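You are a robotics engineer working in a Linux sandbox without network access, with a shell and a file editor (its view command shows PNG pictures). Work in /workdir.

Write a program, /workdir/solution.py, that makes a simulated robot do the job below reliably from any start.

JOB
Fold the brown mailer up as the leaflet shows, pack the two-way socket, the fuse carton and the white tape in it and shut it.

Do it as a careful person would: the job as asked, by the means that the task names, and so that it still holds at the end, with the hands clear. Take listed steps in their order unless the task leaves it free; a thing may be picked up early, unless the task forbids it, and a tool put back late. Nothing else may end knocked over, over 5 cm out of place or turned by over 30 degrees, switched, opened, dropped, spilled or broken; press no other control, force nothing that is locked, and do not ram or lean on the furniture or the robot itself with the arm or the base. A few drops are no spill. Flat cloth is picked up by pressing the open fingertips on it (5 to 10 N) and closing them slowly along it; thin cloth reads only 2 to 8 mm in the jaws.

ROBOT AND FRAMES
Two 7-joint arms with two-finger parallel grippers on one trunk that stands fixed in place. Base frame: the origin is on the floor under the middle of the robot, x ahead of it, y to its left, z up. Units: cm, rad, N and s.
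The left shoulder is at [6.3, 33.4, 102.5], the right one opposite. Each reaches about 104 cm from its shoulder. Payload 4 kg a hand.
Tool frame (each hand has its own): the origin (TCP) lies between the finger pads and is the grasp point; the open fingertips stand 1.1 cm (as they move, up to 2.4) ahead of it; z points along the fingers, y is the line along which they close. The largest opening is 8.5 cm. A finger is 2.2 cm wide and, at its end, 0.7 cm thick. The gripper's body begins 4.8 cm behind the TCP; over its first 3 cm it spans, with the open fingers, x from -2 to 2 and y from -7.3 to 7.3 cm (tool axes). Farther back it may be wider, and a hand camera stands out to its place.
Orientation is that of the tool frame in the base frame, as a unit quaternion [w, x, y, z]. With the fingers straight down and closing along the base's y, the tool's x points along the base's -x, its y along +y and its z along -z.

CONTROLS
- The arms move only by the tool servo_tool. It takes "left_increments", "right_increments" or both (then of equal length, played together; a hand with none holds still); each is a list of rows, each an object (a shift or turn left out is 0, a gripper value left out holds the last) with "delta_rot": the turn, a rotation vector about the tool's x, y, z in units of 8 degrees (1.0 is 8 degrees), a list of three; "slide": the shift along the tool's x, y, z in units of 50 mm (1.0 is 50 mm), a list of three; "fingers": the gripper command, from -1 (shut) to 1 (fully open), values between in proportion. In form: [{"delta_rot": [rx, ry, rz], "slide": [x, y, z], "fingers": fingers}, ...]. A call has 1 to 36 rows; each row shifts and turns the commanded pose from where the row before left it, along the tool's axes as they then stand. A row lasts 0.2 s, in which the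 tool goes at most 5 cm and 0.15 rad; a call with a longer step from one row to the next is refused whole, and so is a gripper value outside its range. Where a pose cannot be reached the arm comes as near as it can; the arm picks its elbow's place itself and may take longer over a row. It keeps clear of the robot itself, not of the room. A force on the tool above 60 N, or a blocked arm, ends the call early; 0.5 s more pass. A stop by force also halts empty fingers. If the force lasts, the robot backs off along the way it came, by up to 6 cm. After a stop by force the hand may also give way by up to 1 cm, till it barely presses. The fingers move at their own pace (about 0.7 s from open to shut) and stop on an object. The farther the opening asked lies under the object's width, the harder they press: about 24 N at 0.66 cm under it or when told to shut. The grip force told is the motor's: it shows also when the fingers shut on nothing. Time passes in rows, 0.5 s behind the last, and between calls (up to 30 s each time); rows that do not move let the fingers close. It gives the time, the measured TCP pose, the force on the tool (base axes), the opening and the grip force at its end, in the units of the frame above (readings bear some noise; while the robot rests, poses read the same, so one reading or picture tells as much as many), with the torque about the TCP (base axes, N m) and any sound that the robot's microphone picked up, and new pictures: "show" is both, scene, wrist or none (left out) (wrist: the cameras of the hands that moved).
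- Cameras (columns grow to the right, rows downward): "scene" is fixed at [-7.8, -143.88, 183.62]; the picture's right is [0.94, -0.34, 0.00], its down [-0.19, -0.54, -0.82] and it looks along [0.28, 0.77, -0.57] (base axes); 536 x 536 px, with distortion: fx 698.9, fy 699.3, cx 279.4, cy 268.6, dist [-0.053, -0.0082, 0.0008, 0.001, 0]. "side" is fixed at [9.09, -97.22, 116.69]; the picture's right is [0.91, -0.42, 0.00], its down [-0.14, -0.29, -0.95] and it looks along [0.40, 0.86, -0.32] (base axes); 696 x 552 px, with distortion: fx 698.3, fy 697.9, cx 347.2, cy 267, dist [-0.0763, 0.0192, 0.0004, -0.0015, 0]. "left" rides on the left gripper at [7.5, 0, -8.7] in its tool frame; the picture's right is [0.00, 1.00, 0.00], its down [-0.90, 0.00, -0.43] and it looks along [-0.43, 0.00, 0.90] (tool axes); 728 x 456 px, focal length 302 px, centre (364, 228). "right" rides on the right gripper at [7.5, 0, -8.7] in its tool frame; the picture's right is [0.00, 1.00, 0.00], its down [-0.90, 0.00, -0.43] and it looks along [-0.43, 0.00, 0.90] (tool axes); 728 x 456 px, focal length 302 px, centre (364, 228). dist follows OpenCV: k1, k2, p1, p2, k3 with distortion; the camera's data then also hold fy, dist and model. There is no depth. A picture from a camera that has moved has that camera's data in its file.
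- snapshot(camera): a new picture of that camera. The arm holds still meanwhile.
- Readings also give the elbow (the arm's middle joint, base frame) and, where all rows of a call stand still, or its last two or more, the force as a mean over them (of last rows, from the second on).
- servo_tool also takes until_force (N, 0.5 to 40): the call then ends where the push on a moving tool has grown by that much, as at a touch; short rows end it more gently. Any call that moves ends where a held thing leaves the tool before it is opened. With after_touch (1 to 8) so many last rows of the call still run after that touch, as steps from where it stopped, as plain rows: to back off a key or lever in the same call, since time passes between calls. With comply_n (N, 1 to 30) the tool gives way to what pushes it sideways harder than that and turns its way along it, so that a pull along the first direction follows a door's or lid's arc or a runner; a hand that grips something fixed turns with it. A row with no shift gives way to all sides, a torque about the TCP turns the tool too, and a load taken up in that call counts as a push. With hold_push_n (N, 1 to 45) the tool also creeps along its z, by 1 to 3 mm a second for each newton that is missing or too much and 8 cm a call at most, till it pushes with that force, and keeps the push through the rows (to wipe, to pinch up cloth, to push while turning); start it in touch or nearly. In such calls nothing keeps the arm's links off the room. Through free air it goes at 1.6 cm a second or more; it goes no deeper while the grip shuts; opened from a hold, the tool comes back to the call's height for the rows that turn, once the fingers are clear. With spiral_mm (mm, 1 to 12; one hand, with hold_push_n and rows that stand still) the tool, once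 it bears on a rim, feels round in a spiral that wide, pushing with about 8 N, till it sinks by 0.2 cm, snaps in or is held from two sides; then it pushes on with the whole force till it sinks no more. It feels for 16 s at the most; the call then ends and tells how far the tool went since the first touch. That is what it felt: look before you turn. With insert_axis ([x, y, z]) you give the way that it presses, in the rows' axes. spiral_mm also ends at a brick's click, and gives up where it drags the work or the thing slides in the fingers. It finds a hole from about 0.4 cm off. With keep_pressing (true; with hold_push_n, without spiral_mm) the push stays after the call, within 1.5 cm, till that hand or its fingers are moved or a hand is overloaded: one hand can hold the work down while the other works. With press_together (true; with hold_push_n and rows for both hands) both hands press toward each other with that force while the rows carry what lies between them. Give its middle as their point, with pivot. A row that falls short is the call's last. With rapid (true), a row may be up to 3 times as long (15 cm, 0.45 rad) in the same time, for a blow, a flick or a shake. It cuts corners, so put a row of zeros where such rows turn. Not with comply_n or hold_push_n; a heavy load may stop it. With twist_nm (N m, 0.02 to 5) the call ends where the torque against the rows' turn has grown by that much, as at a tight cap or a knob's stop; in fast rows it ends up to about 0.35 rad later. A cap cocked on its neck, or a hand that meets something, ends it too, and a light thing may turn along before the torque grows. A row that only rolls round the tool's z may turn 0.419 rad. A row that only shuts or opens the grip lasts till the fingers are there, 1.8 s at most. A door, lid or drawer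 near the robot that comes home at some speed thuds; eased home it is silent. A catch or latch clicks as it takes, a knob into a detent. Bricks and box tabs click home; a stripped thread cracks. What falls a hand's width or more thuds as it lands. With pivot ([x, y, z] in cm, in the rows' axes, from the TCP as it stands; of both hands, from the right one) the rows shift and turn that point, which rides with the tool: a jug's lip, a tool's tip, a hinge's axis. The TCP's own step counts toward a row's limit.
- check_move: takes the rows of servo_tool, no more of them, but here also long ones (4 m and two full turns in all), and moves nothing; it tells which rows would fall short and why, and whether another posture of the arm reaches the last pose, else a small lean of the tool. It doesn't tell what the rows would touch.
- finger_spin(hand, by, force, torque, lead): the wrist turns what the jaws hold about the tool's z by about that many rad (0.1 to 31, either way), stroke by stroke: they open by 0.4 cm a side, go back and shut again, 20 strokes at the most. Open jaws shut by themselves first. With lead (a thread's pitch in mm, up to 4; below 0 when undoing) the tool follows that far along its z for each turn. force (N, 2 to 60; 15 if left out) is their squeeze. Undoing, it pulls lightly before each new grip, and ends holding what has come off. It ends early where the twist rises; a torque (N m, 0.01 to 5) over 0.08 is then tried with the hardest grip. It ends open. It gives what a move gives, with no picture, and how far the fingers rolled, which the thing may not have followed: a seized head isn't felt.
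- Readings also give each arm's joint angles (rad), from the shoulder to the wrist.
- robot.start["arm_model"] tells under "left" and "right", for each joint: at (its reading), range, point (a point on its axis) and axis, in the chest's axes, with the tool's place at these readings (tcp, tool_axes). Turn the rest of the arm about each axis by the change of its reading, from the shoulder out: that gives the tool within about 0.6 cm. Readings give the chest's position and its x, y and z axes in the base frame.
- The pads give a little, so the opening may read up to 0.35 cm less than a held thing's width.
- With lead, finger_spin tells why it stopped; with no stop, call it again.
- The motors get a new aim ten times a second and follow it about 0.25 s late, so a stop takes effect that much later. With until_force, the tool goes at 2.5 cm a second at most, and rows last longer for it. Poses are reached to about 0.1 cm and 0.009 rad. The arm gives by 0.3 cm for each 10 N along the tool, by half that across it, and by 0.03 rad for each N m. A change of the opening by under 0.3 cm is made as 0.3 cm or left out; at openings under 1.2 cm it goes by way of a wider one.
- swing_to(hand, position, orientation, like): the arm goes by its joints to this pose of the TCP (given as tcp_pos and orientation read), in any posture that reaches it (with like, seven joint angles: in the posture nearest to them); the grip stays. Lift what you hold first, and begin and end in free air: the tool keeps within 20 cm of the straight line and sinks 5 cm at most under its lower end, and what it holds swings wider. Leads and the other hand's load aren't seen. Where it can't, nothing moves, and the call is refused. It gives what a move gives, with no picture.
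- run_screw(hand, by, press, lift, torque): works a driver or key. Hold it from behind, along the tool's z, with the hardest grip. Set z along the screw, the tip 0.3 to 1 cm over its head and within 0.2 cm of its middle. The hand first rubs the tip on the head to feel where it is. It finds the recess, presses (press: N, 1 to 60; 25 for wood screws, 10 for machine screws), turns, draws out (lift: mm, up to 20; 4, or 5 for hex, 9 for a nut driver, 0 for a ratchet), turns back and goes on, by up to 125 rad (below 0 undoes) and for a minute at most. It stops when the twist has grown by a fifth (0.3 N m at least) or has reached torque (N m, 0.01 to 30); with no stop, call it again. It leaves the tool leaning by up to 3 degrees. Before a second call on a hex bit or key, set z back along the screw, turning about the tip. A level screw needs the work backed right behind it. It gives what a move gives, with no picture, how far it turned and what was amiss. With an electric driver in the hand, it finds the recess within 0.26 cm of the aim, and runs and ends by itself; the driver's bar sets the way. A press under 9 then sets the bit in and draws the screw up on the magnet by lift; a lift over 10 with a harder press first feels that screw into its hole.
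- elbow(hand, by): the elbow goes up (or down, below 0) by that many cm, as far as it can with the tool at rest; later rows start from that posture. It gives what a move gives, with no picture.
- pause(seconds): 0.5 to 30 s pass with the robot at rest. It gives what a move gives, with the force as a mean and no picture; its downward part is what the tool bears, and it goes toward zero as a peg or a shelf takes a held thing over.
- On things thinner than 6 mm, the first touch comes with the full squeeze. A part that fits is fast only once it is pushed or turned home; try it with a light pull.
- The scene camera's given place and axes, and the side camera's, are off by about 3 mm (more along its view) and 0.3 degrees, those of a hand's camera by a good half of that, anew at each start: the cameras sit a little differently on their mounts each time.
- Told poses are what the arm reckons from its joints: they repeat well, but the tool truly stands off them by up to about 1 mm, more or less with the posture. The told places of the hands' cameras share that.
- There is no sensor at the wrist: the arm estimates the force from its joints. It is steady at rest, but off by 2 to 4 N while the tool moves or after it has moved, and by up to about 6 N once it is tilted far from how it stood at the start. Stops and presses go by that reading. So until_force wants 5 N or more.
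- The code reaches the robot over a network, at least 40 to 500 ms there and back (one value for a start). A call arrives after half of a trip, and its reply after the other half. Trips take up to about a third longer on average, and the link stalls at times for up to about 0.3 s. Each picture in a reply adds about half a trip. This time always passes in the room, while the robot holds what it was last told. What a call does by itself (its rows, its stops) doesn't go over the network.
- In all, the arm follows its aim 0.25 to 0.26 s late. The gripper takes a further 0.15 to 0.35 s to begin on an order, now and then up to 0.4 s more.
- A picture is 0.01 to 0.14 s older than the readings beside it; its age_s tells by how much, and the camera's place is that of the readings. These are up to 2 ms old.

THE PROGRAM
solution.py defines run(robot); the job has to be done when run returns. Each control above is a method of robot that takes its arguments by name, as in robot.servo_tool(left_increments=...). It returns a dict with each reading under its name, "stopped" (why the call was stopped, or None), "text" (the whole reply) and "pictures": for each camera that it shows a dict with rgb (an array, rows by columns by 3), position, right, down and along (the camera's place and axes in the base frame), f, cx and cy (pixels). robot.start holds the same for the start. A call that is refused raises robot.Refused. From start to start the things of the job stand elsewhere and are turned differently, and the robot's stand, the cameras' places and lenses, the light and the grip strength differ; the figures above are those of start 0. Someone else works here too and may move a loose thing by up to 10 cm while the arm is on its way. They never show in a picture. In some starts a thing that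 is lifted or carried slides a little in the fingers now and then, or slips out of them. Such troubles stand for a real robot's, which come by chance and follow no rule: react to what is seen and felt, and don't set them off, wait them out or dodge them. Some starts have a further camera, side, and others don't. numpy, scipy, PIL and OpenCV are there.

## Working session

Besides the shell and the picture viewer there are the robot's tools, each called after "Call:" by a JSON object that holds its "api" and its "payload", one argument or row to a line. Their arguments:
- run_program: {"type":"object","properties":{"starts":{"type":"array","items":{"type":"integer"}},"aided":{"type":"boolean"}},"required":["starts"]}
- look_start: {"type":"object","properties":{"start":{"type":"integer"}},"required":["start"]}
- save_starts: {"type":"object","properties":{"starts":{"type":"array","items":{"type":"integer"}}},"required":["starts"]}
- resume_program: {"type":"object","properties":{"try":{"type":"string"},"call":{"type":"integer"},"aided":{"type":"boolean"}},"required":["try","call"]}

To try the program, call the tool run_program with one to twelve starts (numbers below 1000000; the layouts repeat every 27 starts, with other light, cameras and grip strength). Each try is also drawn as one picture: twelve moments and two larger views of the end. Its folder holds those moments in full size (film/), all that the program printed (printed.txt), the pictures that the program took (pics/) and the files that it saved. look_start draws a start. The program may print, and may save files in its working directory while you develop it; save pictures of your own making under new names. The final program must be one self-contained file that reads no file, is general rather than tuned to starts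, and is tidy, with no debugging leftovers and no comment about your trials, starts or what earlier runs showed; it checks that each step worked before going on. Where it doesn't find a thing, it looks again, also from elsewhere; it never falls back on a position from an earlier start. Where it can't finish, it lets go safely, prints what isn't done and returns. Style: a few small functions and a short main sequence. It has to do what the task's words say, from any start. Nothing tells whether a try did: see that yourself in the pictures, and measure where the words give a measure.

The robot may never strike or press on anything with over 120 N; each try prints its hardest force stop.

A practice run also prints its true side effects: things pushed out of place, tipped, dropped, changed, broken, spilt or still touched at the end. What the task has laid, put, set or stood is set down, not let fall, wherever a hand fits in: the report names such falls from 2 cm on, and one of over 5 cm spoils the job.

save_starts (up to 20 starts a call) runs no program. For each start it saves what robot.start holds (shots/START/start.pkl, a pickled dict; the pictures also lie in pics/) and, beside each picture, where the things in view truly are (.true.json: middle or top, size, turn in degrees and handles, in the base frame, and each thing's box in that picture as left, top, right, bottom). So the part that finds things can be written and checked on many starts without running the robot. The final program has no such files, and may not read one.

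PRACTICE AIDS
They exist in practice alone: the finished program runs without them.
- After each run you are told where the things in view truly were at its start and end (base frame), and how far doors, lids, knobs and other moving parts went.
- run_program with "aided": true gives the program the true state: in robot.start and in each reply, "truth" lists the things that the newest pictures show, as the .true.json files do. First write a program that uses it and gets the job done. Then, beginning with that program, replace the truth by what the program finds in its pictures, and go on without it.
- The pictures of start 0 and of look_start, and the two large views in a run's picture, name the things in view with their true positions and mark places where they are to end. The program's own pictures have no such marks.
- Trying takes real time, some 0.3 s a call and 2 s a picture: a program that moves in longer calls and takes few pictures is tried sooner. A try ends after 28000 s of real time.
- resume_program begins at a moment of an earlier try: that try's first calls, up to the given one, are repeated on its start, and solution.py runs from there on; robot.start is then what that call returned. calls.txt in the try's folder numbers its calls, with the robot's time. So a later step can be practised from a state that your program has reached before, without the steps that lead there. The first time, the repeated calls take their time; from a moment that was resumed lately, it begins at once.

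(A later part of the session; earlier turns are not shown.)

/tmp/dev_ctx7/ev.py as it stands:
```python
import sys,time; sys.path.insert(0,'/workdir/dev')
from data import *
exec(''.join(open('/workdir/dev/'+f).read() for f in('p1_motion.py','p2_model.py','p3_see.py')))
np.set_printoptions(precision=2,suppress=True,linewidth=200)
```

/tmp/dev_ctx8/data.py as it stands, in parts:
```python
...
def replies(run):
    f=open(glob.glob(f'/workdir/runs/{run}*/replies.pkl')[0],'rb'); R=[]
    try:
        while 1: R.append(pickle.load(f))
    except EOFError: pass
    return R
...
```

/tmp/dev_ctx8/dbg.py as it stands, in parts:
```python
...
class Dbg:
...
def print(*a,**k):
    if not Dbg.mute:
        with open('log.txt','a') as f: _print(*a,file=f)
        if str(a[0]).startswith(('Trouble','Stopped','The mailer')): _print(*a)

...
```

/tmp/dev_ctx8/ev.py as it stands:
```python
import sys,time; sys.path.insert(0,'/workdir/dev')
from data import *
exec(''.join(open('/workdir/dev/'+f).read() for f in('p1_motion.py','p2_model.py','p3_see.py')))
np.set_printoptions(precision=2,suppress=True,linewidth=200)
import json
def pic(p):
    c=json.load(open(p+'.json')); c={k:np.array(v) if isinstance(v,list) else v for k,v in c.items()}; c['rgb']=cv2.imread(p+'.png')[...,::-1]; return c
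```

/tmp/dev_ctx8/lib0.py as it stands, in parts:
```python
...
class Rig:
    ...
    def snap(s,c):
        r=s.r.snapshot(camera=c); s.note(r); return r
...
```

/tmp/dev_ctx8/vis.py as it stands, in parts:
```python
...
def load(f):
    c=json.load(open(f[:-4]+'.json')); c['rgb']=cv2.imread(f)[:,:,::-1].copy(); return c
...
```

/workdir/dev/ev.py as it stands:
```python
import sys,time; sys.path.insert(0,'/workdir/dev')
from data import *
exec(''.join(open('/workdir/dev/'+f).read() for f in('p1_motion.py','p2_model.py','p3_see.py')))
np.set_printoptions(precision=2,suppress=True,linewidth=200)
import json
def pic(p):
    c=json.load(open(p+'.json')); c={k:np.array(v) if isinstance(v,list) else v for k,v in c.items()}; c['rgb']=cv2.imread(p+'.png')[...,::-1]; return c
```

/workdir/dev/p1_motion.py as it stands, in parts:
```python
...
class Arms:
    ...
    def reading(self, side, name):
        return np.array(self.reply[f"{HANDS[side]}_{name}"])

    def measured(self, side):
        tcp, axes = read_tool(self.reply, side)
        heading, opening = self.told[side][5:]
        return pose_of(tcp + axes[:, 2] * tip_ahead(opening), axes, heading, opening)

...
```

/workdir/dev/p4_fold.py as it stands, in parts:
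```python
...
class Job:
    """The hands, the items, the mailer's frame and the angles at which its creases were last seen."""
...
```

```bash
cd /workdir; cat dev/p5_lay.py; cat dev/dbg.py dev/d5.py dev/lg dev/mk
```

```text
# ---------------------------------------------------------------- making room

FOLD_X, PIVOT_V, SPREADS = 44, 4.2, (24, 16, 32)
UPRIGHT_REACH, FULL_REACH = 69.5, 85
GRIP_Z, CARRY = {SOCKET: 0.65, CARTON: 0.65, TAPE: 0.95}, 2.7
HAND_ROOM = [(-25.5, 25.5, -13, 13), (-30.3, 30.3, -5, 4.5), (-33, 0, 13, 29), (0, 10, -19, 0), (-18, 18, 0, 29)]


def rectangle(u0, u1, v0, v1):
    return vec((u0, v0, 0), (u1, v0, 0), (u1, v1, 0), (u0, v1, 0))


def stand_by(job):
    job.arms.move({side: [pose(38, -46 * side, 104, heading=0)] for side in HANDS})
    job.arms.settle()


def survey(job, spread):
    """Pictures of the whole workplace."""
    views = []
    for x, lean in ((48, 0), (55, -28)):
        job.arms.move({side: [pose(x, -spread * side, 110, (lean, 0), 0)] for side in HANDS})
        views += [job.view(side) for side in HANDS]
    stand_by(job)
    return views


class Scene:
    """The blank, the items, the table's top and the room that other things leave on it."""

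    def __init__(self, views):
        grid = WORKPLACE
        self.blank = find_blank(views)
        if not self.blank:
            raise Failed("the flat mailer is not in sight")
        covered = grid.distance(grid.cover(outlines(self.blank, {}))) < 1.5
        bare = np.max([cv2.blur(view.on(view.table, grid, 0), (3, 3)) for view in views], 0) > 0.5
        bare = grid.distance(grid.distance(~bare) > 1) < 1.1
        labels = cv2.connectedComponents(np.uint8(bare | covered))[1]
        bare &= labels == grid.at(labels, self.blank.origin)
        hull = cv2.convexHull(np.c_[grid.x[bare], grid.y[bare]].astype(np.float32))[:, 0]
        self.inside = grid.distance(np.pad(~grid.cover([hull])[1:-1, 1:-1], 1, constant_values=True))
        self.near_edge = grid.x[(self.inside > 0) & (np.abs(grid.y) < 10)].min()
        self.items = {name: find_item(views, name, allowed=self.inside > 0) for name in SIZES}
        for name, item in self.items.items():
            if not item:
                raise Failed(f"the {name} is not in sight")
            covered |= grid.away(item.origin) < 5.5
        others = (self.inside > 1.2) & ~bare & ~covered
        self.room = grid.distance(others & (cv2.blur(np.float32(others), (3, 3)) > 0.7))


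def read_scene(job):
    for spread in SPREADS:
        try:
            return Scene(survey(job, spread))
        except Failed as error:
            trouble = error
    raise trouble


def swept(frames):
    return WORKPLACE.cover([frame.points(folded(name, {})) for frame in frames for name in PANELS])


def plan_way(scene):
    """The frames through which the blank slides to a place where it can be folded, lid away from the robot."""
    start = scene.blank
    turn, least = wrap(-90 - start.yaw), min(0.8, scene.room[swept([start])].min())
    # The finger that lifts the front wall must come down either well on the table or well off it.
    places = scene.near_edge + np.r_[7.4, 8, 13.5:max(FOLD_X + 3 - scene.near_edge, 0):0.5]
    for x in sorted(places, key=lambda x: abs(x - FOLD_X)):
        if scene.room[swept([Frame(x, 0, TABLE, -90)])].min() < 1.5:
            continue
        goal = vec(x + PIVOT_V, 0, TABLE)
        for bulge in (0, 3, 6, 9):
            way = []
            for k in np.linspace(0, 1, 16 + int(abs(turn) / 4)):
                pivot = goal + (1 - k) ** 2 * (start.points((0, PIVOT_V, 0)) - goal)
                about = Frame(pivot[0] - bulge * sin(180 * k), *pivot[1:], -90 - (1 - k) * turn)
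                way.append(Frame(*about.points((0, -PIVOT_V, 0)), about.yaw))
            if scene.room[swept(way)].min() >= least:
                return way
    raise Failed("there is no room to fold the mailer")


def in_box(job, item):
    return job.walled() and np.all(np.abs(job.box.local(item.origin)[:2]) < (SIDE_U, WALL_V))


def hover_in_box(job, side, name, item):
    """A hand over an item that lies in the box, closing about along the box."""
    turn = 0 if name == TAPE else wrap(item.yaw - job.box.yaw - 90, 180)
    opening = SIZES[name][1 if abs(turn) <= 45 else 0] + 1.2
    return pose(*item.origin[:2], TABLE + 9, (0, 0), job.box.yaw + 90 + 180 * side + wrap(turn, 90), opening)


def hover_pose(job, side, name, item, also):
    """A hand over an item, its camera on the side with more room. Far off, it leans about its closing line."""
    def camera_room(heading):
        camera = item.origin[:2] + 8 * vec(cos(heading), sin(heading))
        return min(WORKPLACE.at(job.room, camera), camera[0] - 15, 12) - abs(heading - bearing) / 90
    far, bearing = job.arms.from_shoulder(side, item.origin)
    yaw, opening = bearing if name == TAPE else item.yaw, SIZES[name][1] + 2.4
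    if far > UPRIGHT_REACH and abs(wrap(yaw - bearing, 180)) > 45:
        yaw, opening = yaw + 90, 8.5
    bearings = vec(bearing, *[job.arms.from_shoulder(side, point)[1] for point in also])
    headings = [bearing + wrap(yaw + half - bearing) for half in (0, 180)]
    heading = max((h for h in headings if np.abs(h - bearings).max() < 155), key=camera_room)
    lean = max(far - UPRIGHT_REACH, 0) / -0.6 / cos(heading - bearing) * vec(cos(heading), sin(heading))
    return pose(*item.origin[:2], TABLE + 9, lean, heading, opening)


def corner_way(start, goal, z):
    """From above one place to above another, keeping near the robot, clear of what stands at the back."""
    far, near = (start, goal) if start[0] > goal[0] else (goal, start)
    return [vec(*start[:2], z, *start[3:]), vec(near[0], far[1], z, *near[3:]), vec(*goal[:2], z, *goal[3:])]


def pick(job, side, name, also=()):
    """Takes an item off the table after a close look. False if it is not there or not held."""
    arms = job.arms
    for _ in range(4):
        item = job.items[name]
        hover = hover_in_box(job, side, name, item) if in_box(job, item) else hover_pose(job, side, name, item, also)
        if np.linalg.norm(arms.told[side][:2] - hover[:2]) > 12 or abs(arms.told[side][5] - hover[5]) > 30:
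            arms.go(side, *corner_way(arms.told[side], hover, TABLE + 16))
        arms.go(side, hover)
        seen = find_item([job.view(side)], name, Grid(hover[:2] - 16, hover[:2] + 16, 0.25))
        if not seen or arms.from_shoulder(side, seen.origin)[0] > FULL_REACH:
            return False
        job.items[name], turn = seen, 0 if name == TAPE else wrap(seen.yaw - item.yaw, 180)
        if np.linalg.norm(seen.origin - item.origin) > 1.2 or abs(turn) > 10:
            continue
        height = max(GRIP_Z[name], 0.15 + 1.1 * sin(np.hypot(*hover[3:5])))
        grip = pose(*seen.origin[:2], TABLE + height, hover[3:5], hover[5] + turn, hover[6])
        arms.go(side, shifted(grip, dz=2.8))
        if arms.go(side, grip, step=0.5, until_force=9):
            arms.go(side, *[shifted(grip, opening=0)] * 4)
            if arms.reading(side, "width") > 1.2 and arms.go(side, shifted(grip, dz=CARRY, opening=0), step=1, carrying=True):
                return True
        arms.go(side, *[shifted(arms.told[side], opening=hover[6])] * 4)
    return False


def set_down(job, side, p, gap=1.0):
    """Lowers what is held until it stands, and lets go of it. False if it was lost on the way."""
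    arms = job.arms
    width = float(arms.reading(side, "width"))
    if not arms.go(side, shifted(p, dz=-0.1), step=0.4, carrying=True, until_force=7):
        p = arms.told[side]
    kept = "left the tool" not in str(arms.reply["stopped"])
    arms.go(side, *[shifted(p, opening=min(width + gap, 8.5))] * 5)
    arms.go(side, shifted(arms.told[side], dz=4), step=1.5)
    return kept


def clear_hands(job):
    """Sets down or lets go of whatever the hands have, and draws them back."""
    for side in HANDS:
        now, width = job.arms.told[side], float(job.arms.reading(side, "width"))
        with suppress(Failed, job.robot.Refused):
            if side in job.held:
                job.let_go(side)
            elif now[6] == 0 and width > 2:
                set_down(job, side, vec(*now[:2], TABLE + 0.8, *now[3:]))
            else:
                now = shifted(now, opening=min(width + 1.5, 8.5) if width > 0.15 else 0)
                job.arms.go(side, now, now, now, shifted(now, *(-6 * axes_of(now)[:, 2] + (0, 0, 3))), step=1.5)


@contextmanager
def trying(job):
    """Ends a step that goes wrong with the hands clear, so that it can be looked at and tried again."""
    try:
        yield
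    except (Failed, job.robot.Refused) as trouble:
        print("Trouble:", trouble)
        clear_hands(job)


def find_spot(job, scene, name, keep_out):
    """A hand, and a place out of the way to which it can take the item."""
    grid, item = WORKPLACE, scene.items[name]
    margins = [keep_out - np.hypot(*SIZES[name][:2]) / 2 * (0.75 if name == TAPE else 1) - 0.7,
               scene.room - 7, scene.inside - 2.5, grid.x - 27]
    margins += [grid.away(other.origin) - 9 for other in scene.items.values() if other is not item]
    sides = sorted(HANDS, key=lambda side: job.arms.from_shoulder(side, item.origin)[0])
    for side in sides:
        far = grid.away(job.arms.kinematics[side].points[1])
        margin = np.min(margins + [67 - far, far - 28], 0)
        if job.arms.from_shoulder(side, item.origin)[0] < FULL_REACH and margin.max() > 0:
            cell = np.unravel_index(np.argmax(np.minimum(margin, 0.8) - grid.away(item.origin) / 1e3), far.shape)
            return side, vec(grid.x[cell], grid.y[cell])
    return sides[0], min((scene.blank.points((0, v, 0))[:2] for v in (0, 9, 18)), key=lambda p: abs(p[0] - 40) + abs(p[1]))


def move_item(job, scene, name, keep_out):
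    side, spot = find_spot(job, scene, name, keep_out)
    with trying(job):
        if pick(job, side, name, [spot]):
            held = job.arms.told[side]
            goal = vec(*spot, held[2] - CARRY, *held[3:])
            if job.arms.go(side, *corner_way(held, goal, held[2]), step=2, carrying=True):
                set_down(job, side, goal, 1.6)
    job.arms.go(side, shifted(job.arms.told[side], dz=8, opening=6))
    job.arms.go(side, *corner_way(job.arms.told[side], pose(38, -46 * side, 0, heading=0), TABLE + 20))


def in_corner(frame, corner, side, z=-0.25, gap=0):
    """The shut fingertips in a corner between a side wall and an ear."""
    along, across = abs(sin(frame.yaw)), abs(cos(frame.yaw))
    u, v = 14.75 + 1.1 * along + 0.65 * across + gap, 5.8 + 1.1 * across + 0.65 * along + gap
    return pose(*frame.points((side * corner[0] * u, side * corner[1] * v, z)), heading=-90 * side)


def choose_corner(arms, way):
    """The two opposite corners by which the hands take the blank farthest, and that part of the way."""
    def usable(corner):
        tips = np.array([[in_corner(frame, corner, side)[:2] for side in HANDS] for frame in way])
        slants = np.abs(np.degrees(np.arctan2(*((tips[:, 0] - tips[:, 1]) * (1, -1)).T)))
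        reach = [max(arms.from_shoulder(side, tip)[0] for side, tip in zip(HANDS, both)) for both in tips]
        return np.argmin([*(slants < 72) & np.less(reach, UPRIGHT_REACH + 2), False]), -slants.max()
    corner = max([(1, 1), (1, -1), (-1, 1), (-1, -1)], key=usable)
    return corner, way[:usable(corner)[0]]


def slide_blank(job, way):
    """Pushes the blank along its way with a fingertip in each of two opposite corners."""
    def tips(frames, *place):
        return {side: [in_corner(frame, corner, side, *place) for frame in frames] for side in HANDS}
    corner, way = choose_corner(job.arms, way)
    if len(way) < 2:
        raise Failed("the blank is out of reach")
    job.arms.move(tips(way[:1], 13, 1))
    start, _ = fit_mailer([job.view(side) for side in HANDS], way[0], {})
    if np.linalg.norm(start.origin - way[0].origin) > 1.5 or abs(start.yaw - way[0].yaw) > 4:
        return
    job.arms.move(tips([start], 1.2, 1))
    job.arms.move(tips([start], -0.25, 1), step=0.5)
    job.arms.move(tips([start, *way[1:]]), step=0.8)
    job.arms.move(tips(way[-1:], 0.3, 1))
    job.arms.move(tips(way[-1:], 8, 1), step=2)
    job.box = way[-1]


def lay_out(job):
    """Takes the items out of the way and slides the blank to where it is folded."""
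    arms = job.arms
    arms.move({side: [pose(*arms.told[side][:2], 110, heading=arms.told[side][5])] for side in HANDS})
    for side in sorted(HANDS, key=lambda side: abs(arms.told[side][1])):
        arms.swing(side, pose(48, -24 * side, 110, heading=0))
    for _ in range(16):
        scene = read_scene(job)
        job.room, job.top, job.items, way = scene.room, scene.inside > 0, scene.items, plan_way(scene)
        keep_out = WORKPLACE.distance(swept(way) | WORKPLACE.cover([way[-1].points(rectangle(*r)) for r in HAND_ROOM]))
        in_the_way = [name for name, item in scene.items.items()
                      if WORKPLACE.at(keep_out, item.origin) < np.hypot(*SIZES[name][:2]) / 2 * (0.75 if name == TAPE else 1)
                      or min(arms.from_shoulder(side, item.origin)[0] for side in HANDS) > UPRIGHT_REACH - 0.5]
        if in_the_way:
            move_item(job, scene, in_the_way[0], keep_out)
        elif job.box and np.linalg.norm(scene.blank.origin - job.box.origin) < 1 and job.box.yaw == -90 \
                and abs(wrap(scene.blank.yaw + 90)) < 2.5:
            job.box = scene.blank
            return
        else:
            with trying(job):
                slide_blank(job, way)
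            stand_by(job)
    raise Failed("the mailer could not be laid out")

# ---- development only
np.set_printoptions(precision=2,suppress=True,linewidth=200)
class Dbg:
    T={}; last=set(); fresh=set(); box=None; quiet=False; angles={}; dry=False; tag=''
def note(r):
    if 'truth' in r:
        Dbg.fresh=set()
        for t in r['truth']:
            n=t['name'].replace('brown mailer ',''); Dbg.T[n]=t; Dbg.fresh.add(n)
def true_box():
    m=Dbg.T['brown mailer']; yaw=m['yaw']
    return Frame(*m['centre'][:2],72.0,yaw)
ABBR={'lid':'lid','tuck flap':'tuck','left lid wing':'lwing','right lid wing':'rwing'}
def state():
    if not Dbg.T: return ''
    m=Dbg.T['brown mailer']; b=Dbg.box or true_box()
    o=[f"{ABBR.get(n,''.join(w[0] for w in n.split()))}={t['now']:.0f}" for n,t in sorted(Dbg.T.items()) if 'now' in t and n in Dbg.fresh and abs(t['now'])>1.5]
    c=b.local(m['centre'])
    return f"M({c[0]:.1f},{c[1]:.1f}) y{wrap(m['yaw']-b.yaw):.0f}"+(f" tilt{m['tilt']}" if m['tilt'] else '')+' '+' '.join(o)
_move=Arms.move
def dmove(self,ways,step=4.0,tag='',**k):
    Dbg.tag=tag; ok=_move(self,ways,step,**k); note(self.reply)
    R=turn3((0,0,1),(Dbg.box.yaw if Dbg.box else -90))
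    if not ok: print('  !!',[l[:220] for l in self.reply['text'].split('\n') if 'out of reach' in l or 'stopped' in l])
    snd=[l for l in self.reply['text'].split('\n') if 'sound' in l or 'click' in l or 'thud' in l]
    st=state(); new=[w for w in st.split() if w not in Dbg.last]; Dbg.last={w for w in Dbg.last if w.split('=')[0].split('(')[0].rstrip('-0123456789') not in [x.split('=')[0].split('(')[0].rstrip('-0123456789') for x in new]}|set(new)
    big=max(np.linalg.norm(self.reading(s,'force')) for s in ways)>5
    if (not Dbg.quiet and (new or big)) or tag or snd:
        o=[]
        for s in ways:
            e=(self.measured(s)[:3]-ways[s][-1][:3])@R; F=self.reading(s,'force')@R
            o.append(f"{HANDS[s][0]} e({e[0]:.2f},{e[1]:.2f},{e[2]:.2f}) F({F[0]:.0f},{F[1]:.0f},{F[2]:.0f})"+(f" w{float(self.reading(s,'width')):.2f}" if ways[s][-1][6]<8.4 and float(self.reading(s,'width'))>0.05 else ''))
        print(f"#{Dbg.n}",tag,*o,*new,*snd)
    return ok
Arms.move=dmove
def snap(arms,*cams):
    for c in cams:
        r=arms.robot.snapshot(camera=c); note(r)
    print('snap',state())
def joints(arms): print('q',arms.reading(-1,'joint angles'),arms.reading(1,'joint angles'))
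import pickle,os
class Replay:
    def __init__(s,robot):
        s.r=robot; s.Refused=robot.Refused; s.log=[]; s.old=[]; s.f=open('replies.pkl','wb')
        if RESUME:
            f=open(f'/workdir/runs/{RESUME[0]}/replies.pkl','rb')
            s.old=[pickle.load(f) for _ in range(RESUME[1]+1)]
            s.start=s.old.pop(0); Dbg.mute=True
        else: s.start=robot.start
        s.n=0; s.keep(s.start)
    def keep(s,r): pickle.dump(r,s.f); s.f.flush()
    def __getattr__(s,name):
        def call(**k):
            s.n+=1
            if s.old: r=s.old.pop(0)
            else:
                Dbg.mute=False
                try: r=getattr(s.r,name)(**k)
                except s.Refused as e: r={'refused':str(e)}
            s.keep(r); Dbg.n=s.n
            if 'refused' in r: raise s.Refused(r['refused'])
            note(r)
            return r
        return call
Dbg.mute=False; Dbg.n=0
_print=print
def print(*a,**k):
    if not Dbg.mute:
        with open('log.txt','a') as f: _print(*a,file=f)
        if str(a[0]).startswith(('Trouble','Stopped','The mailer')): _print(*a)

def assume(**a):
    for k,v in a.items():
        k=k.replace('_',' '); Dbg.angles[(k[2:],1 if k[0]=='r' else -1) if k[1]==' ' else k]=v

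# ---- dev tracing
def trace(name,fmt):
    f=globals()[name]
    def g(*a,**k):
        try: r=f(*a,**k)
        except Failed as e: print(f'#{Dbg.n}',name,'FAILED',e); raise
        try: print(f'#{Dbg.n}',name,fmt(r,*a,**k))
        except Exception as e: print(name,'fmt',e)
        return r
    globals()[name]=g
def fr(f): return 'None' if f is None else f'({f.origin[0]:.1f},{f.origin[1]:.1f},{f.yaw:.0f})'
def err(f,name):
    if name not in Dbg.T or f is None: return ''
    t=Dbg.T[name]; return f" e({f.origin[0]-t['centre'][0]:.2f},{f.origin[1]-t['centre'][1]:.2f},{0 if name==TAPE else wrap(f.yaw-t['yaw'],180):.1f})"
trace('read_scene',lambda s,job:fr(s.blank)+err(s.blank,'brown mailer')+f' edge {s.near_edge:.0f} '+' '.join(n[:4]+fr(i) for n,i in s.items.items()))
trace('pick',lambda r,job,side,name,*a,**k:f'{HANDS[side]} {name} {r} w={float(job.arms.reading(side,"width")):.2f}')
trace('find_spot',lambda r,*a:f'{r[0]} {r[1].round()}')
trace('slide_blank',lambda r,job,way:fr(way[0])+fr(way[-1])+fr(job.box))
trace('look_for',lambda r,job,side,name:f'{name} {job.box.local(r.origin)[:2]} {r.yaw:.0f}'+err(r,name))
trace('put_in',lambda r,*a:f'{r}')
def short(n): return n if isinstance(n,str) else 'rl'[n[1]<0]+''.join(w[0] for w in n[0].split())
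def report(job,frame,seen,wanted,c,good):
    print(f'#{Dbg.n} LOOK','ok' if good else 'BAD',*[f'{short(n)}:{seen[n]:.0f}' for n in {'lid':0,**wanted}],f'{c:.2f} fit',err(frame,'brown mailer') or fr(frame),'box',err(job.box,'brown mailer') or fr(job.box),state())
    Dbg.box=job.box; Dbg.angles.update(wanted)
def begin(job):
    Dbg.quiet=True; Dbg.job=job
    if Dbg.dry: go_dry()
def go_dry():
    global find_item,fit_mailer,cover,offset_in_hand,lies_well
    Job.view=lambda s,side,**k:s.robot.snapshot(camera='x')
    def lay(job):
        job.arms.move({s:[pose(*job.arms.told[s][:2],110,heading=job.arms.told[s][5])] for s in HANDS})
        for s in sorted(HANDS,key=lambda s:abs(job.arms.told[s][1])): job.arms.swing(s,pose(48,-24*s,110,heading=0))
        stand_by(job); job.box=Dbg.box=Frame(float(os.environ.get('X',44)),0,72,-90); job.room=WORKPLACE.x*0+20
        job.items={SOCKET:Frame(*eval(os.environ.get('S','67,-23,72,100'))),CARTON:Frame(*eval(os.environ.get('C','50,-35,72,-60'))),TAPE:Frame(*eval(os.environ.get('T','70,37,72,0')))}
    STEPS[0]=('lay',lay)
    find_item=lambda v,n,*a,**k:Dbg.job.items[n]
    offset_in_hand=lambda *a:0
    lies_well=lambda *a:True
    fit_mailer=lambda v,f,a,free:(f,{'lid':0,**a})
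    cover=lambda *a:(1,1)
#!/bin/bash
# lg RUN : condensed log
for d in /workdir/runs/$1*; do echo "== $(basename $d)"; grep -vE "^prise|^pressed|heard: click, click$|read_scene|find_spot|put_in True" $d/log.txt | sed -E 's/ M\(.*//; s/two-way //; s/fuse //; s/white //; s/the commanded pose.*//' | awk -v all="$2" '/LOOK ok/ && all=="" {next} {print}' | cut -c1-170; done
#!/bin/bash
# usage: [R="'017_start1',12"] mk files...
cd /workdir/dev; cat "$@" > ../solution.py
cat >> ../solution.py <<F

RESUME=(${R})
_run=run
def run(robot):
    robot=Replay(robot); note(robot.start)
    try: _run(robot)
    except SystemExit: pass
F
python3 -m py_compile ../solution.py
```

```bash
cd /workdir; sed -n 1,60p runs/058_start36/log.txt | cut -c1-230; sed -n 185,215p runs/058_start36/calls.txt | cut -c1-200; cat dev/show.py dev/t11.py
```

```text
#12 read_scene (50.8,4.3,-56) e(0.10,0.20,0.0) edge 32 two-(45.7,-20.8,200) fuse(55.9,-26.0,22) whit(64.0,33.0,-10)
#12 find_spot 1 [ 35. -31.]
#19 pick right two-way socket True w=3.68
  !! ["stopped in row 7 (right hand): the force on the tool changed by as much as was asked; the commanded pose now lies on the row's line, as far along as the tool got"]
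#34 read_scene (50.8,4.3,-56) e(0.10,0.20,-0.2) edge 32 two-(34.9,-30.7,200) fuse(55.9,-26.0,22) whit(64.0,33.0,-10)
#34 find_spot 1 [ 56. -31.]
#41 pick right fuse carton True w=4.00
#56 read_scene (50.8,4.3,-56) e(0.10,0.20,-0.4) edge 32 two-(34.9,-30.7,200) fuse(56.1,-31.0,22) whit(64.0,32.9,-10)
#56 find_spot -1 [64. 37.]
#63 pick left white tape True w=4.68
#78 read_scene (50.8,4.3,-56) e(0.10,0.20,-0.2) edge 32 two-(34.9,-30.7,200) fuse(56.0,-31.1,22) whit(64.2,37.4,-10)
#86 slide_blank (50.8,4.3,-56)(45.1,-0.0,-90)(45.1,-0.0,-90)
#98 read_scene (45.2,0.1,-89) e(0.05,0.20,-0.2) edge 32 two-(34.9,-30.7,200) fuse(56.1,-31.0,22) whit(64.2,37.4,-10)
prise -0.19 -0.26
#125 LOOK ok lid:-1 front:91 rfe:-22 lfe:-24 0.97 fit  e(0.05,-0.04,0.2) box  e(0.05,-0.04,0.2) M(0.0,0.0) y0 fw=90 lfe=-24 rfe=-24
prise -0.11 -0.01
#167 LOOK ok lid:4 back:89 lw:14 rbe:-25 lbe:-26 0.95 fit  e(-0.24,-0.11,0.8) box  e(-0.24,-0.11,0.8) M(0.1,-0.2) y-1 lbe=-25 lfe=-24 lwing=14 rbe=-25 rfe=-24
#193 LOOK ok lid:-10 front:82 rfe:88 rbe:88 0.97 fit  e(0.06,-0.06,0.8) box  e(0.06,-0.06,0.8) M(-0.1,0.2) y-1 lfe=-24 lwing=14 rbe=85 rfe=89
#229 LOOK BAD lid:-20 front:78 lfe:-25 lbe:88 lw:-11 0.97 fit  e(0.06,-0.01,0.2) box  e(0.06,-0.01,0.2) M(1.6,-0.7) y5 lbe=88 lfe=-24 lwing=-7 rbe=84 rfe=89
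#259 LOOK ok lid:-36 front:91 lfe:88 lbe:88 lw:-41 0.94 fit  e(0.06,-0.11,0.2) box  e(0.06,-0.11,0.2) M(-0.1,-0.0) y-0 lbe=88 lfe=89 lwing=-7 rbe=84 rfe=89
prise -0.20 -0.04
pinch 3.24 M(-0.2,-0.0) y-0 bw=69 fw=91 lbe=88 lfe=89 rbe=89 rfe=90 riw=113 row=90 rwt=26
Trouble: the tabs did not click
#304 LOOK ok lid:-116 ro:70 rt:90 ri:90 0.70 fit  e(5.43,-3.98,26.6) box  e(5.43,-3.98,26.6) M(-1.7,-8.8) y-10 tilt75 lbe=88 lfe=89 rbe=84 rfe=89 riw=70 row=52 rwt=26
Trouble: stopped in row 5 (left hand): the force on the tool passed its limit at 67 N (the readings are from after the stop); the commanded pose is now the measured one
#322 LOOK ok lid:-4 lo:80 lt:140 li:124 0.80 fit  e(8.03,-6.08,41.6) box  e(8.03,-6.08,41.6) M(-9.1,-2.6) y-42 tilt90 bw=90 fw=76 lbe=88 lfe=89 rfe=89 riw=70 rwt=26
Trouble: stopped in row 8 (left hand): the force on the tool passed its limit at 70 N (the readings are from after the stop); the commanded pose is now the measured one
#335 LOOK ok lid:79 0.85 fit  e(8.08,-3.58,1.0) box  e(8.08,-3.58,1.0) M(-6.9,-5.0) y-43 tilt90 fw=92 lbe=88 lfe=89 rfe=89 riw=70 row=47 rwt=25
#342 pick right two-way socket True w=3.68
in hand two-way socket -0.10 [-0.01 -0.03 -0.51]
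#349 put_in True
#355 look_for two-way socket [5.58 0.13] 340 e(-0.12,-0.03,-1.0)
#363 pick right fuse carton True w=4.00
in hand fuse carton 0.20 [-0.02 -0.02 -0.54]
#370 put_in True
#376 look_for fuse carton [-4.93 -0.18] 164 e(-0.17,-0.23,-1.0)
#384 pick left white tape True w=4.72
in hand white tape 0.00 [ 0.1   0.07 -0.23]
  !! ['stopped in row 2 (left hand): the force on the tool passed its limit at 67 N (the readings are from after the stop); the commanded pose is now the measured one']
#391 put_in True
#395 look_for white tape [0.59 0.61] -10 e(-0.02,0.07,0.0)
#403 LOOK ok lid:-110 0.70 fit  e(-1.32,10.27,-78.8) box  e(-1.32,10.27,-78.8) M(10.9,10.2) y74 tilt89 bw=89 fw=91 lbe=88 lfe=89 rfe=89 row=48
#424 LOOK BAD lid:-68 tuck:35 0.61 fit  e(0.68,11.27,76.0) box  e(0.68,11.27,76.0) M(10.7,5.7) y81 tilt88 bw=88 fw=91 lbe=82 lfe=89 low=2 rbe=84 rfe=89 row=48
Trouble: a pose is out of reach
Stopped: a pose is out of reach. Not done: fold the tuck flap, fold the right wing, fold the left wing, shut the lid.
185 449.2 s servo_tool
186 453.0 s servo_tool
187 455.6 s servo_tool
188 462.9 s servo_tool
189 463.0 s snapshot
190 463.1 s snapshot
191 464.0 s swing_to
192 465.0 s swing_to
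193 466.1 s servo_tool
194 471.9 s servo_tool
195 474.9 s servo_tool
196 479.4 s servo_tool
197 481.6 s servo_tool
198 484.2 s servo_tool
199 485.9 s servo_tool
200 486.6 s servo_tool
201 489.2 s servo_tool
202 493.6 s servo_tool
203 496.8 s servo_tool
204 507.4 s pause
205 510.1 s servo_tool
206 511.3 s servo_tool
207 513.1 s servo_tool
208 519.7 s servo_tool
209 530.2 s pause
210 533.0 s servo_tool
211 534.2 s servo_tool
212 535.8 s servo_tool
213 538.8 s servo_tool
214 540.3 s servo_tool
215 543.9 s servo_tool
import sys
exec(open('/workdir/dev/ev.py').read())
R=replies(sys.argv[1]); a,b=int(sys.argv[2]),int(sys.argv[3]); hs=sys.argv[4] if len(sys.argv)>4 else 'lr'
for i in range(a,b+1):
    r=R[i]; o=[]
    for s,h in HANDS.items():
        if h[0] in hs and h+'_tcp_pos' in r:
            tcp,ax=read_tool(r,s); w=r[h+'_width']; tip=tcp+ax[:,2]*tip_ahead(w); j=tip+ax[:,1]*w/2*s
            o.append(f"{h[0]} tip{tip-(0,0,72)} jaw{j-(0,0,72)} w{w} F{np.array(r[h+'_force'])}")
    if o: print(i,r['t'],*o,(r['stopped'] or '')[:60])
    if len(sys.argv)>5:
        print('      ',*[f"{''.join(w[0] for w in t['name'].split()[2:])}={t['now']:.0f}" if 'now' in t else f"M{t['centre'][:2]}{t['yaw']}" for t in r.get('truth',[]) if any(t['name'].endswith(k) for k in sys.argv[5].split(','))])

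_go=Job.go
def sgo(job,side,*poses,**k):
    if Dbg.n>=419 and len(poses)>4:
        for p in poses:
            _go(job,side,p,tag='p',**k); print('    R',job.arms.reading(1,'force'),job.arms.reading(-1,'torque'),job.arms.reading(-1,'joint angles'))
        snap(job.arms,'scene','side','right')
        raise SystemExit
    return _go(job,side,*poses,**k)
Job.go=sgo
```

```bash
cd /workdir; python3 dev/show.py 058_start36 196 215 lr | cut -c1-260; python3 - <<'E'
import pickle
f=open('/workdir/runs/058_start36/replies.pkl','rb')
R=[pickle.load(f) for _ in range(206)]
print(R[202]['text'][:900])
E
```

```text
196 479.4 r tip[ 43.32 -27.46  12.  ] jaw[ 44.29 -25.67  12.01] w4.08 F[0.4 0.1 0.8] l tip[41.69 26.45 12.03] jaw[41.69 26.45 12.03] w0.0 F[-0.9 -0.2 -1.1] 
197 481.6 r tip[ 43.33 -27.45  12.  ] jaw[ 44.3  -25.66  12.01] w4.08 F[0.8 0.1 0.7] l tip[41.69 26.53 12.02] jaw[41.69 26.53 12.02] w0.0 F[-0.3 -1.5 -1.1] 
198 484.2 r tip[44.9  -2.34  1.11] jaw[44.84 -0.31  1.11] w4.08 F[-0.8 -1.4  1.4] l tip[41.72 26.53 12.03] jaw[41.72 26.53 12.03] w0.0 F[ 0.2 -1.1 -0.3] 
199 485.9 r tip[44.93 -2.27  0.24] jaw[44.88 -0.23  0.24] w4.08 F[-3.7 -3.8 19.8] l tip[41.69 26.53 12.05] jaw[41.69 26.53 12.05] w0.0 F[ 0.1 -1.1 -0.5] 
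200 486.6 r tip[44.93 -2.27  0.24] jaw[44.87 -0.23  0.25] w4.08 F[ 0.   0.  17.6] l tip[41.7  26.53 12.04] jaw[41.7  26.53 12.04] w0.0 F[ 0.2 -1.  -0.4] 
201 489.2 r tip[44.93 -2.27  0.24] jaw[44.87 -0.23  0.25] w4.08 F[ 0.1  0.3 17.4] l tip[56.17 15.27  5.58] jaw[56.17 15.27  5.58] w0.0 F[-2.1  1.5 -2.7] 
202 493.6 r tip[44.95 -2.5   0.29] jaw[44.9 -0.5  0.3] w4.0 F[1.6 0.3 1.3] l tip[48.26 12.21  2.79] jaw[48.26 12.21  2.79] w0.0 F[-2.1  0.2 -3.2] stopped in row 18 (right hand): the held thing left the tool
203 496.8 r tip[44.93 -2.48  0.25] jaw[44.86 -0.44  0.26] w4.08 F[ 1.1 -1.2 17.1] l tip[48.33  6.4   2.75] jaw[48.33  6.4   2.75] w0.0 F[-3.5  1.  -2.7] 
204 507.4 r tip[44.93 -2.48  0.25] jaw[44.86 -0.44  0.26] w4.08 F[ 1.1 -1.1 16.8] l tip[48.28  6.37  2.79] jaw[48.28  6.37  2.79] w0.0 F[-3.5  0.2 -2.6] 
205 510.1 r tip[44.93 -2.47  0.25] jaw[44.86 -0.43  0.26] w4.08 F[ 1.  -1.2 17.1] l tip[47.44 10.91  2.7 ] jaw[47.44 10.91  2.7 ] w0.0 F[-1.9  0.6 -3.8] 
206 511.3 r tip[44.93 -2.47  0.25] jaw[44.86 -0.43  0.26] w4.08 F[ 1.2 -1.3 16.7] l tip[47.12 18.92  5.79] jaw[47.12 18.92  5.79] w0.0 F[-2.3 -0.7 -4.1] 
207 513.1 r tip[44.93 -2.48  0.25] jaw[44.86 -0.44  0.26] w4.08 F[ 1.1 -0.7 16.5] l tip[34.   14.57  5.52] jaw[34.   14.57  5.52] w0.0 F[-2.9  0.9 -4.9] 
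208 519.7 r tip[44.93 -2.46  0.25] jaw[44.86 -0.42  0.26] w4.08 F[ 0.9 -1.6 17.2] l tip[42.51  6.15  2.76] jaw[42.51  6.15  2.76] w0.0 F[-2.2  1.1 -4.7] 
209 530.2 r tip[44.93 -2.46  0.25] jaw[44.86 -0.42  0.26] w4.08 F[ 1.  -1.5 17. ] l tip[42.53  6.19  2.74] jaw[42.53  6.19  2.74] w0.0 F[-2.2  1.1 -4.5] 
210 533.0 r tip[44.94 -2.46  0.25] jaw[44.87 -0.42  0.26] w4.08 F[ 1.  -1.6 17.2] l tip[43.08 10.8   2.71] jaw[43.08 10.8   2.71] w0.0 F[-2.3  1.9 -5.3] 
211 534.2 r tip[44.94 -2.46  0.25] jaw[44.87 -0.42  0.26] w4.08 F[ 1.4 -1.  17.2] l tip[42.82 18.86  5.76] jaw[42.82 18.86  5.76] w0.0 F[-3.   1.3 -4.3] 
212 535.8 r tip[44.71 -2.65  0.25] jaw[44.64 -0.6   0.25] w4.12 F[-3.  -3.6 19.2] l tip[36.65  7.39  4.43] jaw[36.65  7.39  4.43] w0.0 F[ 0.6  3.2 -4.6] 
213 538.8 r tip[44.71 -2.64  0.25] jaw[44.64 -0.59  0.25] w4.12 F[-2.8 -3.9 19.7] l tip[36.73  7.28  4.51] jaw[36.73  7.28  4.51] w0.0 F[ 0.1 -0.3 -3.6] 
214 540.3 r tip[44.72 -2.64  0.25] jaw[44.65 -0.59  0.25] w4.12 F[-2.7 -3.9 19.6] l tip[35.95 21.11  4.53] jaw[35.95 21.11  4.53] w0.0 F[-3.3 -0.8 -3.7] 
215 543.9 r tip[44.72 -2.63  0.25] jaw[44.65 -0.58  0.25] w4.12 F[-2.4 -3.2 19.3] l tip[50.69 16.93 17.87] jaw[53.19 17.01 17.86] w5.0 F[-2.   1.1 -3.9] 
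t: 493.6
left_tcp_pos: [48.04, 14.34, 75.88]
left_orientation: [0.522, 0.851, 0.044, 0.027]
left_force: [-2.1, 0.2, -3.2]
left_torque: [-0.24, -0.08, 0.18]
left_width: 0.0
left_grip_force: 32.5
left_joint angles: [-0.826, 1.431, -0.908, 1.932, -0.349, 0.368, 0.66]
left_elbow: [33.72, 64.1, 108.9]
right_tcp_pos: [44.94, -2.5, 74.55]
right_orientation: [0.002, -0.013, 1.0, 0.001]
right_force: [1.6, 0.3, 1.3]
right_torque: [-0.15, 0.28, 0.12]
right_width: 4.0
right_grip_force: 0.0
right_joint angles: [0.178, 1.031, -0.845, 1.669, 0.956, 0.902, 1.747]
right_elbow: [41.38, -27.39, 124.49]
left joints allow a turn about the tool's z of: [3.84, -4.538]
chest position: [0.0, 0.0, 102.48]
chest axes: [[1.0, 0.0, 0.0], [0.0, 1.0, 0.0], [0.0, 0.0, 1.0]]
stopped in row 18 (right hand): the held thing left the tool; the commanded pose is now the measured one
```

```bash
cd /workdir; cat > dev/t12.py <<'E'

_go=Job.go
def sgo(job,side,*poses,**k):
    if Dbg.n>=201 and len(poses)>4:
        for i,p in enumerate(poses[:12]):
            _go(job,side,p,tag='p',**k); print('    R',job.arms.reading(1,'force'),job.arms.measured(1)[:3])
            if i in (1,3,5,7,9,11): snap(job.arms,'scene')
        snap(job.arms,'left','right')
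        raise SystemExit
    return _go(job,side,*poses,**k)
Job.go=sgo
E
R="'058_start36',201" dev/all t12.py
```

```text
(no output)
```

Call:
{"api": "resume_program", "payload": {
  "try": "058_start36",
  "call": 201,
  "aided": true
}}

```text
start 36: the program ran to its end; ended at 518 s after 20 calls; force stops 0; side effects: order box is still touched; order box left back ear is still touched; picture: runs/059_start36/film.png
truly, at the start (base frame, cm): brown mailer middle [50.7, 4.1, 72.1], turned -56.0 degrees; two-way socket middle [45.3, -21.3, 73.0], turned -160.0 degrees; brown mailer inside top [51.1, 4.3, 72.3], turned -56.0 degrees; fuse carton middle [55.9, -26.0, 72.9], turned 23.0 degrees; white tape middle [64.0, 32.7, 72.9], turned 168.0 degrees; brown mailer right inner wall middle [61.8, -12.5, 72.1], turned to 0.0 degrees (shut 90.0, open 0.0); brown mailer right wall top middle [59.9, -9.6, 72.1], turned to 0.0 degrees (shut 90.0, open 0.0); brown mailer right front ear middle [50.2, -10.7, 72.1], turned to -0.0 degrees (shut 90.0, open 0.0); brown mailer left back ear middle [51.3, 18.9, 72.1], turned to 0.0 degrees (shut 90.0, open 0.0); brown mailer left inner wall middle [39.7, 20.7, 72.1], turned to 0.0 degrees (shut 90.0, open 0.0); brown mailer left wall top middle [41.6, 17.8, 72.1], turned to 0.0 degrees (shut 90.0, open 0.0); brown mailer left lid wing middle [59.2, 23.0, 72.1], turned to 0.0 degrees (shut 90.0, open 0.0); brown mailer left outer wall middle [43.5, 14.9, 72.1], turned to -0.0 degrees (shut 90.0, open 0.0); brown mailer right outer wall middle [58.0, -6.7, 72.1], turned to -0.0 degrees (shut 90.0, open 0.0); brown mailer back wall middle [58.1, 9.0, 72.1], turned to -0.0 degrees (shut 90.0, open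 0.0); brown mailer left front ear middle [36.9, 9.3, 72.1], turned to -0.0 degrees (shut 90.0, open 0.0)
truly, at the end (base frame, cm): brown mailer middle [45.5, -0.3, 72.1], turned -89.0 degrees; two-way socket middle [34.9, -30.8, 73.0], turned -160.0 degrees; brown mailer inside top [45.9, -0.3, 72.3], turned -89.0 degrees; fuse carton middle [56.1, -31.1, 72.9], turned 22.0 degrees; white tape middle [64.2, 37.1, 72.9], turned 168.0 degrees; brown mailer left back ear middle [48.3, 9.7, 75.1], turned to 79.8 degrees (shut 90.0, open 0.0); brown mailer left outer wall middle [45.2, 12.7, 72.2], turned to 0.1 degrees (shut 90.0, open 0.0); brown mailer left wall top middle [45.1, 16.2, 72.2], turned to -0.0 degrees (shut 90.0, open 0.0); brown mailer front wall middle [39.4, -0.4, 75.2], turned to 81.5 degrees (shut 90.0, open 0.0); brown mailer back wall middle [51.0, -0.2, 75.3], turned to 91.9 degrees (shut 90.0, open 0.0); brown mailer right front ear middle [42.1, -9.9, 75.5], turned to 89.1 degrees (shut 90.0, open 0.0); brown mailer left inner wall middle [45.0, 19.6, 72.2], turned to -0.0 degrees (shut 90.0, open 0.0); brown mailer right back ear middle [48.8, -9.9, 75.1], turned to 84.5 degrees (shut 90.0, open 0.0); brown mailer left lid wing middle [49.9, 10.8, 84.0], turned to 13.8 degrees (shut 90.0, open 0.0); brown mailer left front ear middle [38.1, 11.3, 75.0], turned to -23.9 degrees (shut 90.0, open 0.0); brown mailer right outer wall middle [45.8, -13.3, 72.2], turned to 0.0 degrees (shut 90.0, open 0.0)
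truly, parts that move: brown mailer right inner wall turns from 90 (shut) to 0 (open) degrees: 0 at the start, 0 to 0.7 on the way, 0.6 at the end; brown mailer right wall top turns from 90 (shut) to 0 (open) degrees: 0 at the start, -0.6 to 0.1 on the way, 0.1 at the end; brown mailer right front ear turns from 90 (shut) to 0 (open) degrees: -0 at the start, -46.6 to 150.7 on the way, 89.1 at the end; brown mailer left back ear turns from 90 (shut) to 0 (open) degrees: 0 at the start, -48.8 to 79.8 on the way, 79.8 at the end; brown mailer left inner wall turns from 90 (shut) to 0 (open) degrees: 0 at the start, 0 to 0 on the way, -0 at the end; brown mailer left wall top turns from 90 (shut) to 0 (open) degrees: 0 at the start, 0 to 0 on the way, -0 at the end; brown mailer left lid wing turns from 90 (shut) to 0 (open) degrees: 0 at the start, 0 to 34.8 on the way, 13.8 at the end; brown mailer left outer wall turns from 90 (shut) to 0 (open) degrees: -0 at the start, -0 to 0.4 on the way, 0.1 at the end
```

```bash
cd /workdir; cat runs/059_start36/log.txt | cut -c1-200; ls runs/059_start36/pics | tail
```

```text
#202 p l e(-0.00,-0.03,-0.03) F(-1,-3,-3) rbe=84
    R [-1.6 -2.6 17.3] [44.93 -2.43 72.17]
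#203 p l e(-0.02,-0.01,-0.02) F(-1,-2,-5) bw=86 lbe=5
    R [-1.6 -2.7 17.4] [44.93 -2.43 72.17]
snap M(-0.1,-0.1) y-1 bw=86 fw=82 lbe=5 lwing=14 rbe=84 rfe=89
#205 p l e(-0.02,0.03,0.03) F(-0,-2,-4) bw=87 lbe=11
    R [-1.7 -2.6 17.3] [44.93 -2.43 72.17]
#206 p l e(-0.01,0.05,0.02) F(-1,-2,-4) bw=89 lbe=17
    R [-1.7 -2.7 17.4] [44.93 -2.43 72.17]
snap M(-0.1,-0.1) y-1 bw=89 fw=82 lbe=17 lwing=14 rbe=84 rfe=89
#208 p l e(-0.05,-0.00,-0.01) F(-1,-1,-5) bw=91 lbe=23
    R [-1.7 -2.6 17.4] [44.93 -2.43 72.17]
#209 p l e(-0.02,0.08,0.00) F(-0,1,-4) bw=92 lbe=29
    R [-1.7 -2.6 17.5] [44.93 -2.43 72.17]
snap M(-0.1,-0.1) y-1 bw=92 fw=82 lbe=29 lwing=14 rbe=84 rfe=89
#211 p l e(-0.06,-0.01,0.01) F(0,-2,-5) lbe=38
    R [-1.7 -2.7 17.4] [44.93 -2.43 72.17]
#212 p l e(-0.07,-0.04,0.01) F(-1,-2,-4) lbe=46
    R [-1.8 -2.7 17.5] [44.93 -2.43 72.17]
snap M(-0.1,-0.1) y-1 bw=92 fw=82 lbe=46 lfe=-24 lwing=14 rbe=84 rfe=89
#214 p l e(-0.09,0.10,0.02) F(-0,-2,-5) lbe=53
    R [-1.7 -2.7 17.3] [44.93 -2.43 72.17]
#215 p l e(-0.01,-0.00,-0.00) F(-1,-1,-5) lbe=63
    R [-1.7 -2.7 17.4] [44.93 -2.43 72.17]
snap M(-0.1,-0.1) y-1 bw=92 fw=82 lbe=63 lfe=-24 lwing=14 rbe=84 rfe=89
#217 p l e(-0.07,0.03,-0.03) F(-1,-2,-3) lbe=70
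    R [-1.8 -2.8 17.5] [44.93 -2.43 72.17]
#218 p l e(-0.04,0.02,-0.03) F(-1,-2,-3) lbe=79
    R [-1.6 -2.7 17.4] [44.93 -2.43 72.17]
snap M(-0.1,-0.1) y-1 bw=92 fw=82 lbe=79 lfe=-24 lwing=14 rbe=84 rfe=89
snap M(-0.1,-0.1) y-1 bw=92 fw=82 lbe=80 lfe=-24 lwing=14 rbe=84 rfe=89
254_scene.json
254_scene.png
257_scene.json
257_scene.png
260_scene.json
260_scene.png
261_left.json
261_left.png
262_right.json
262_right.png
```

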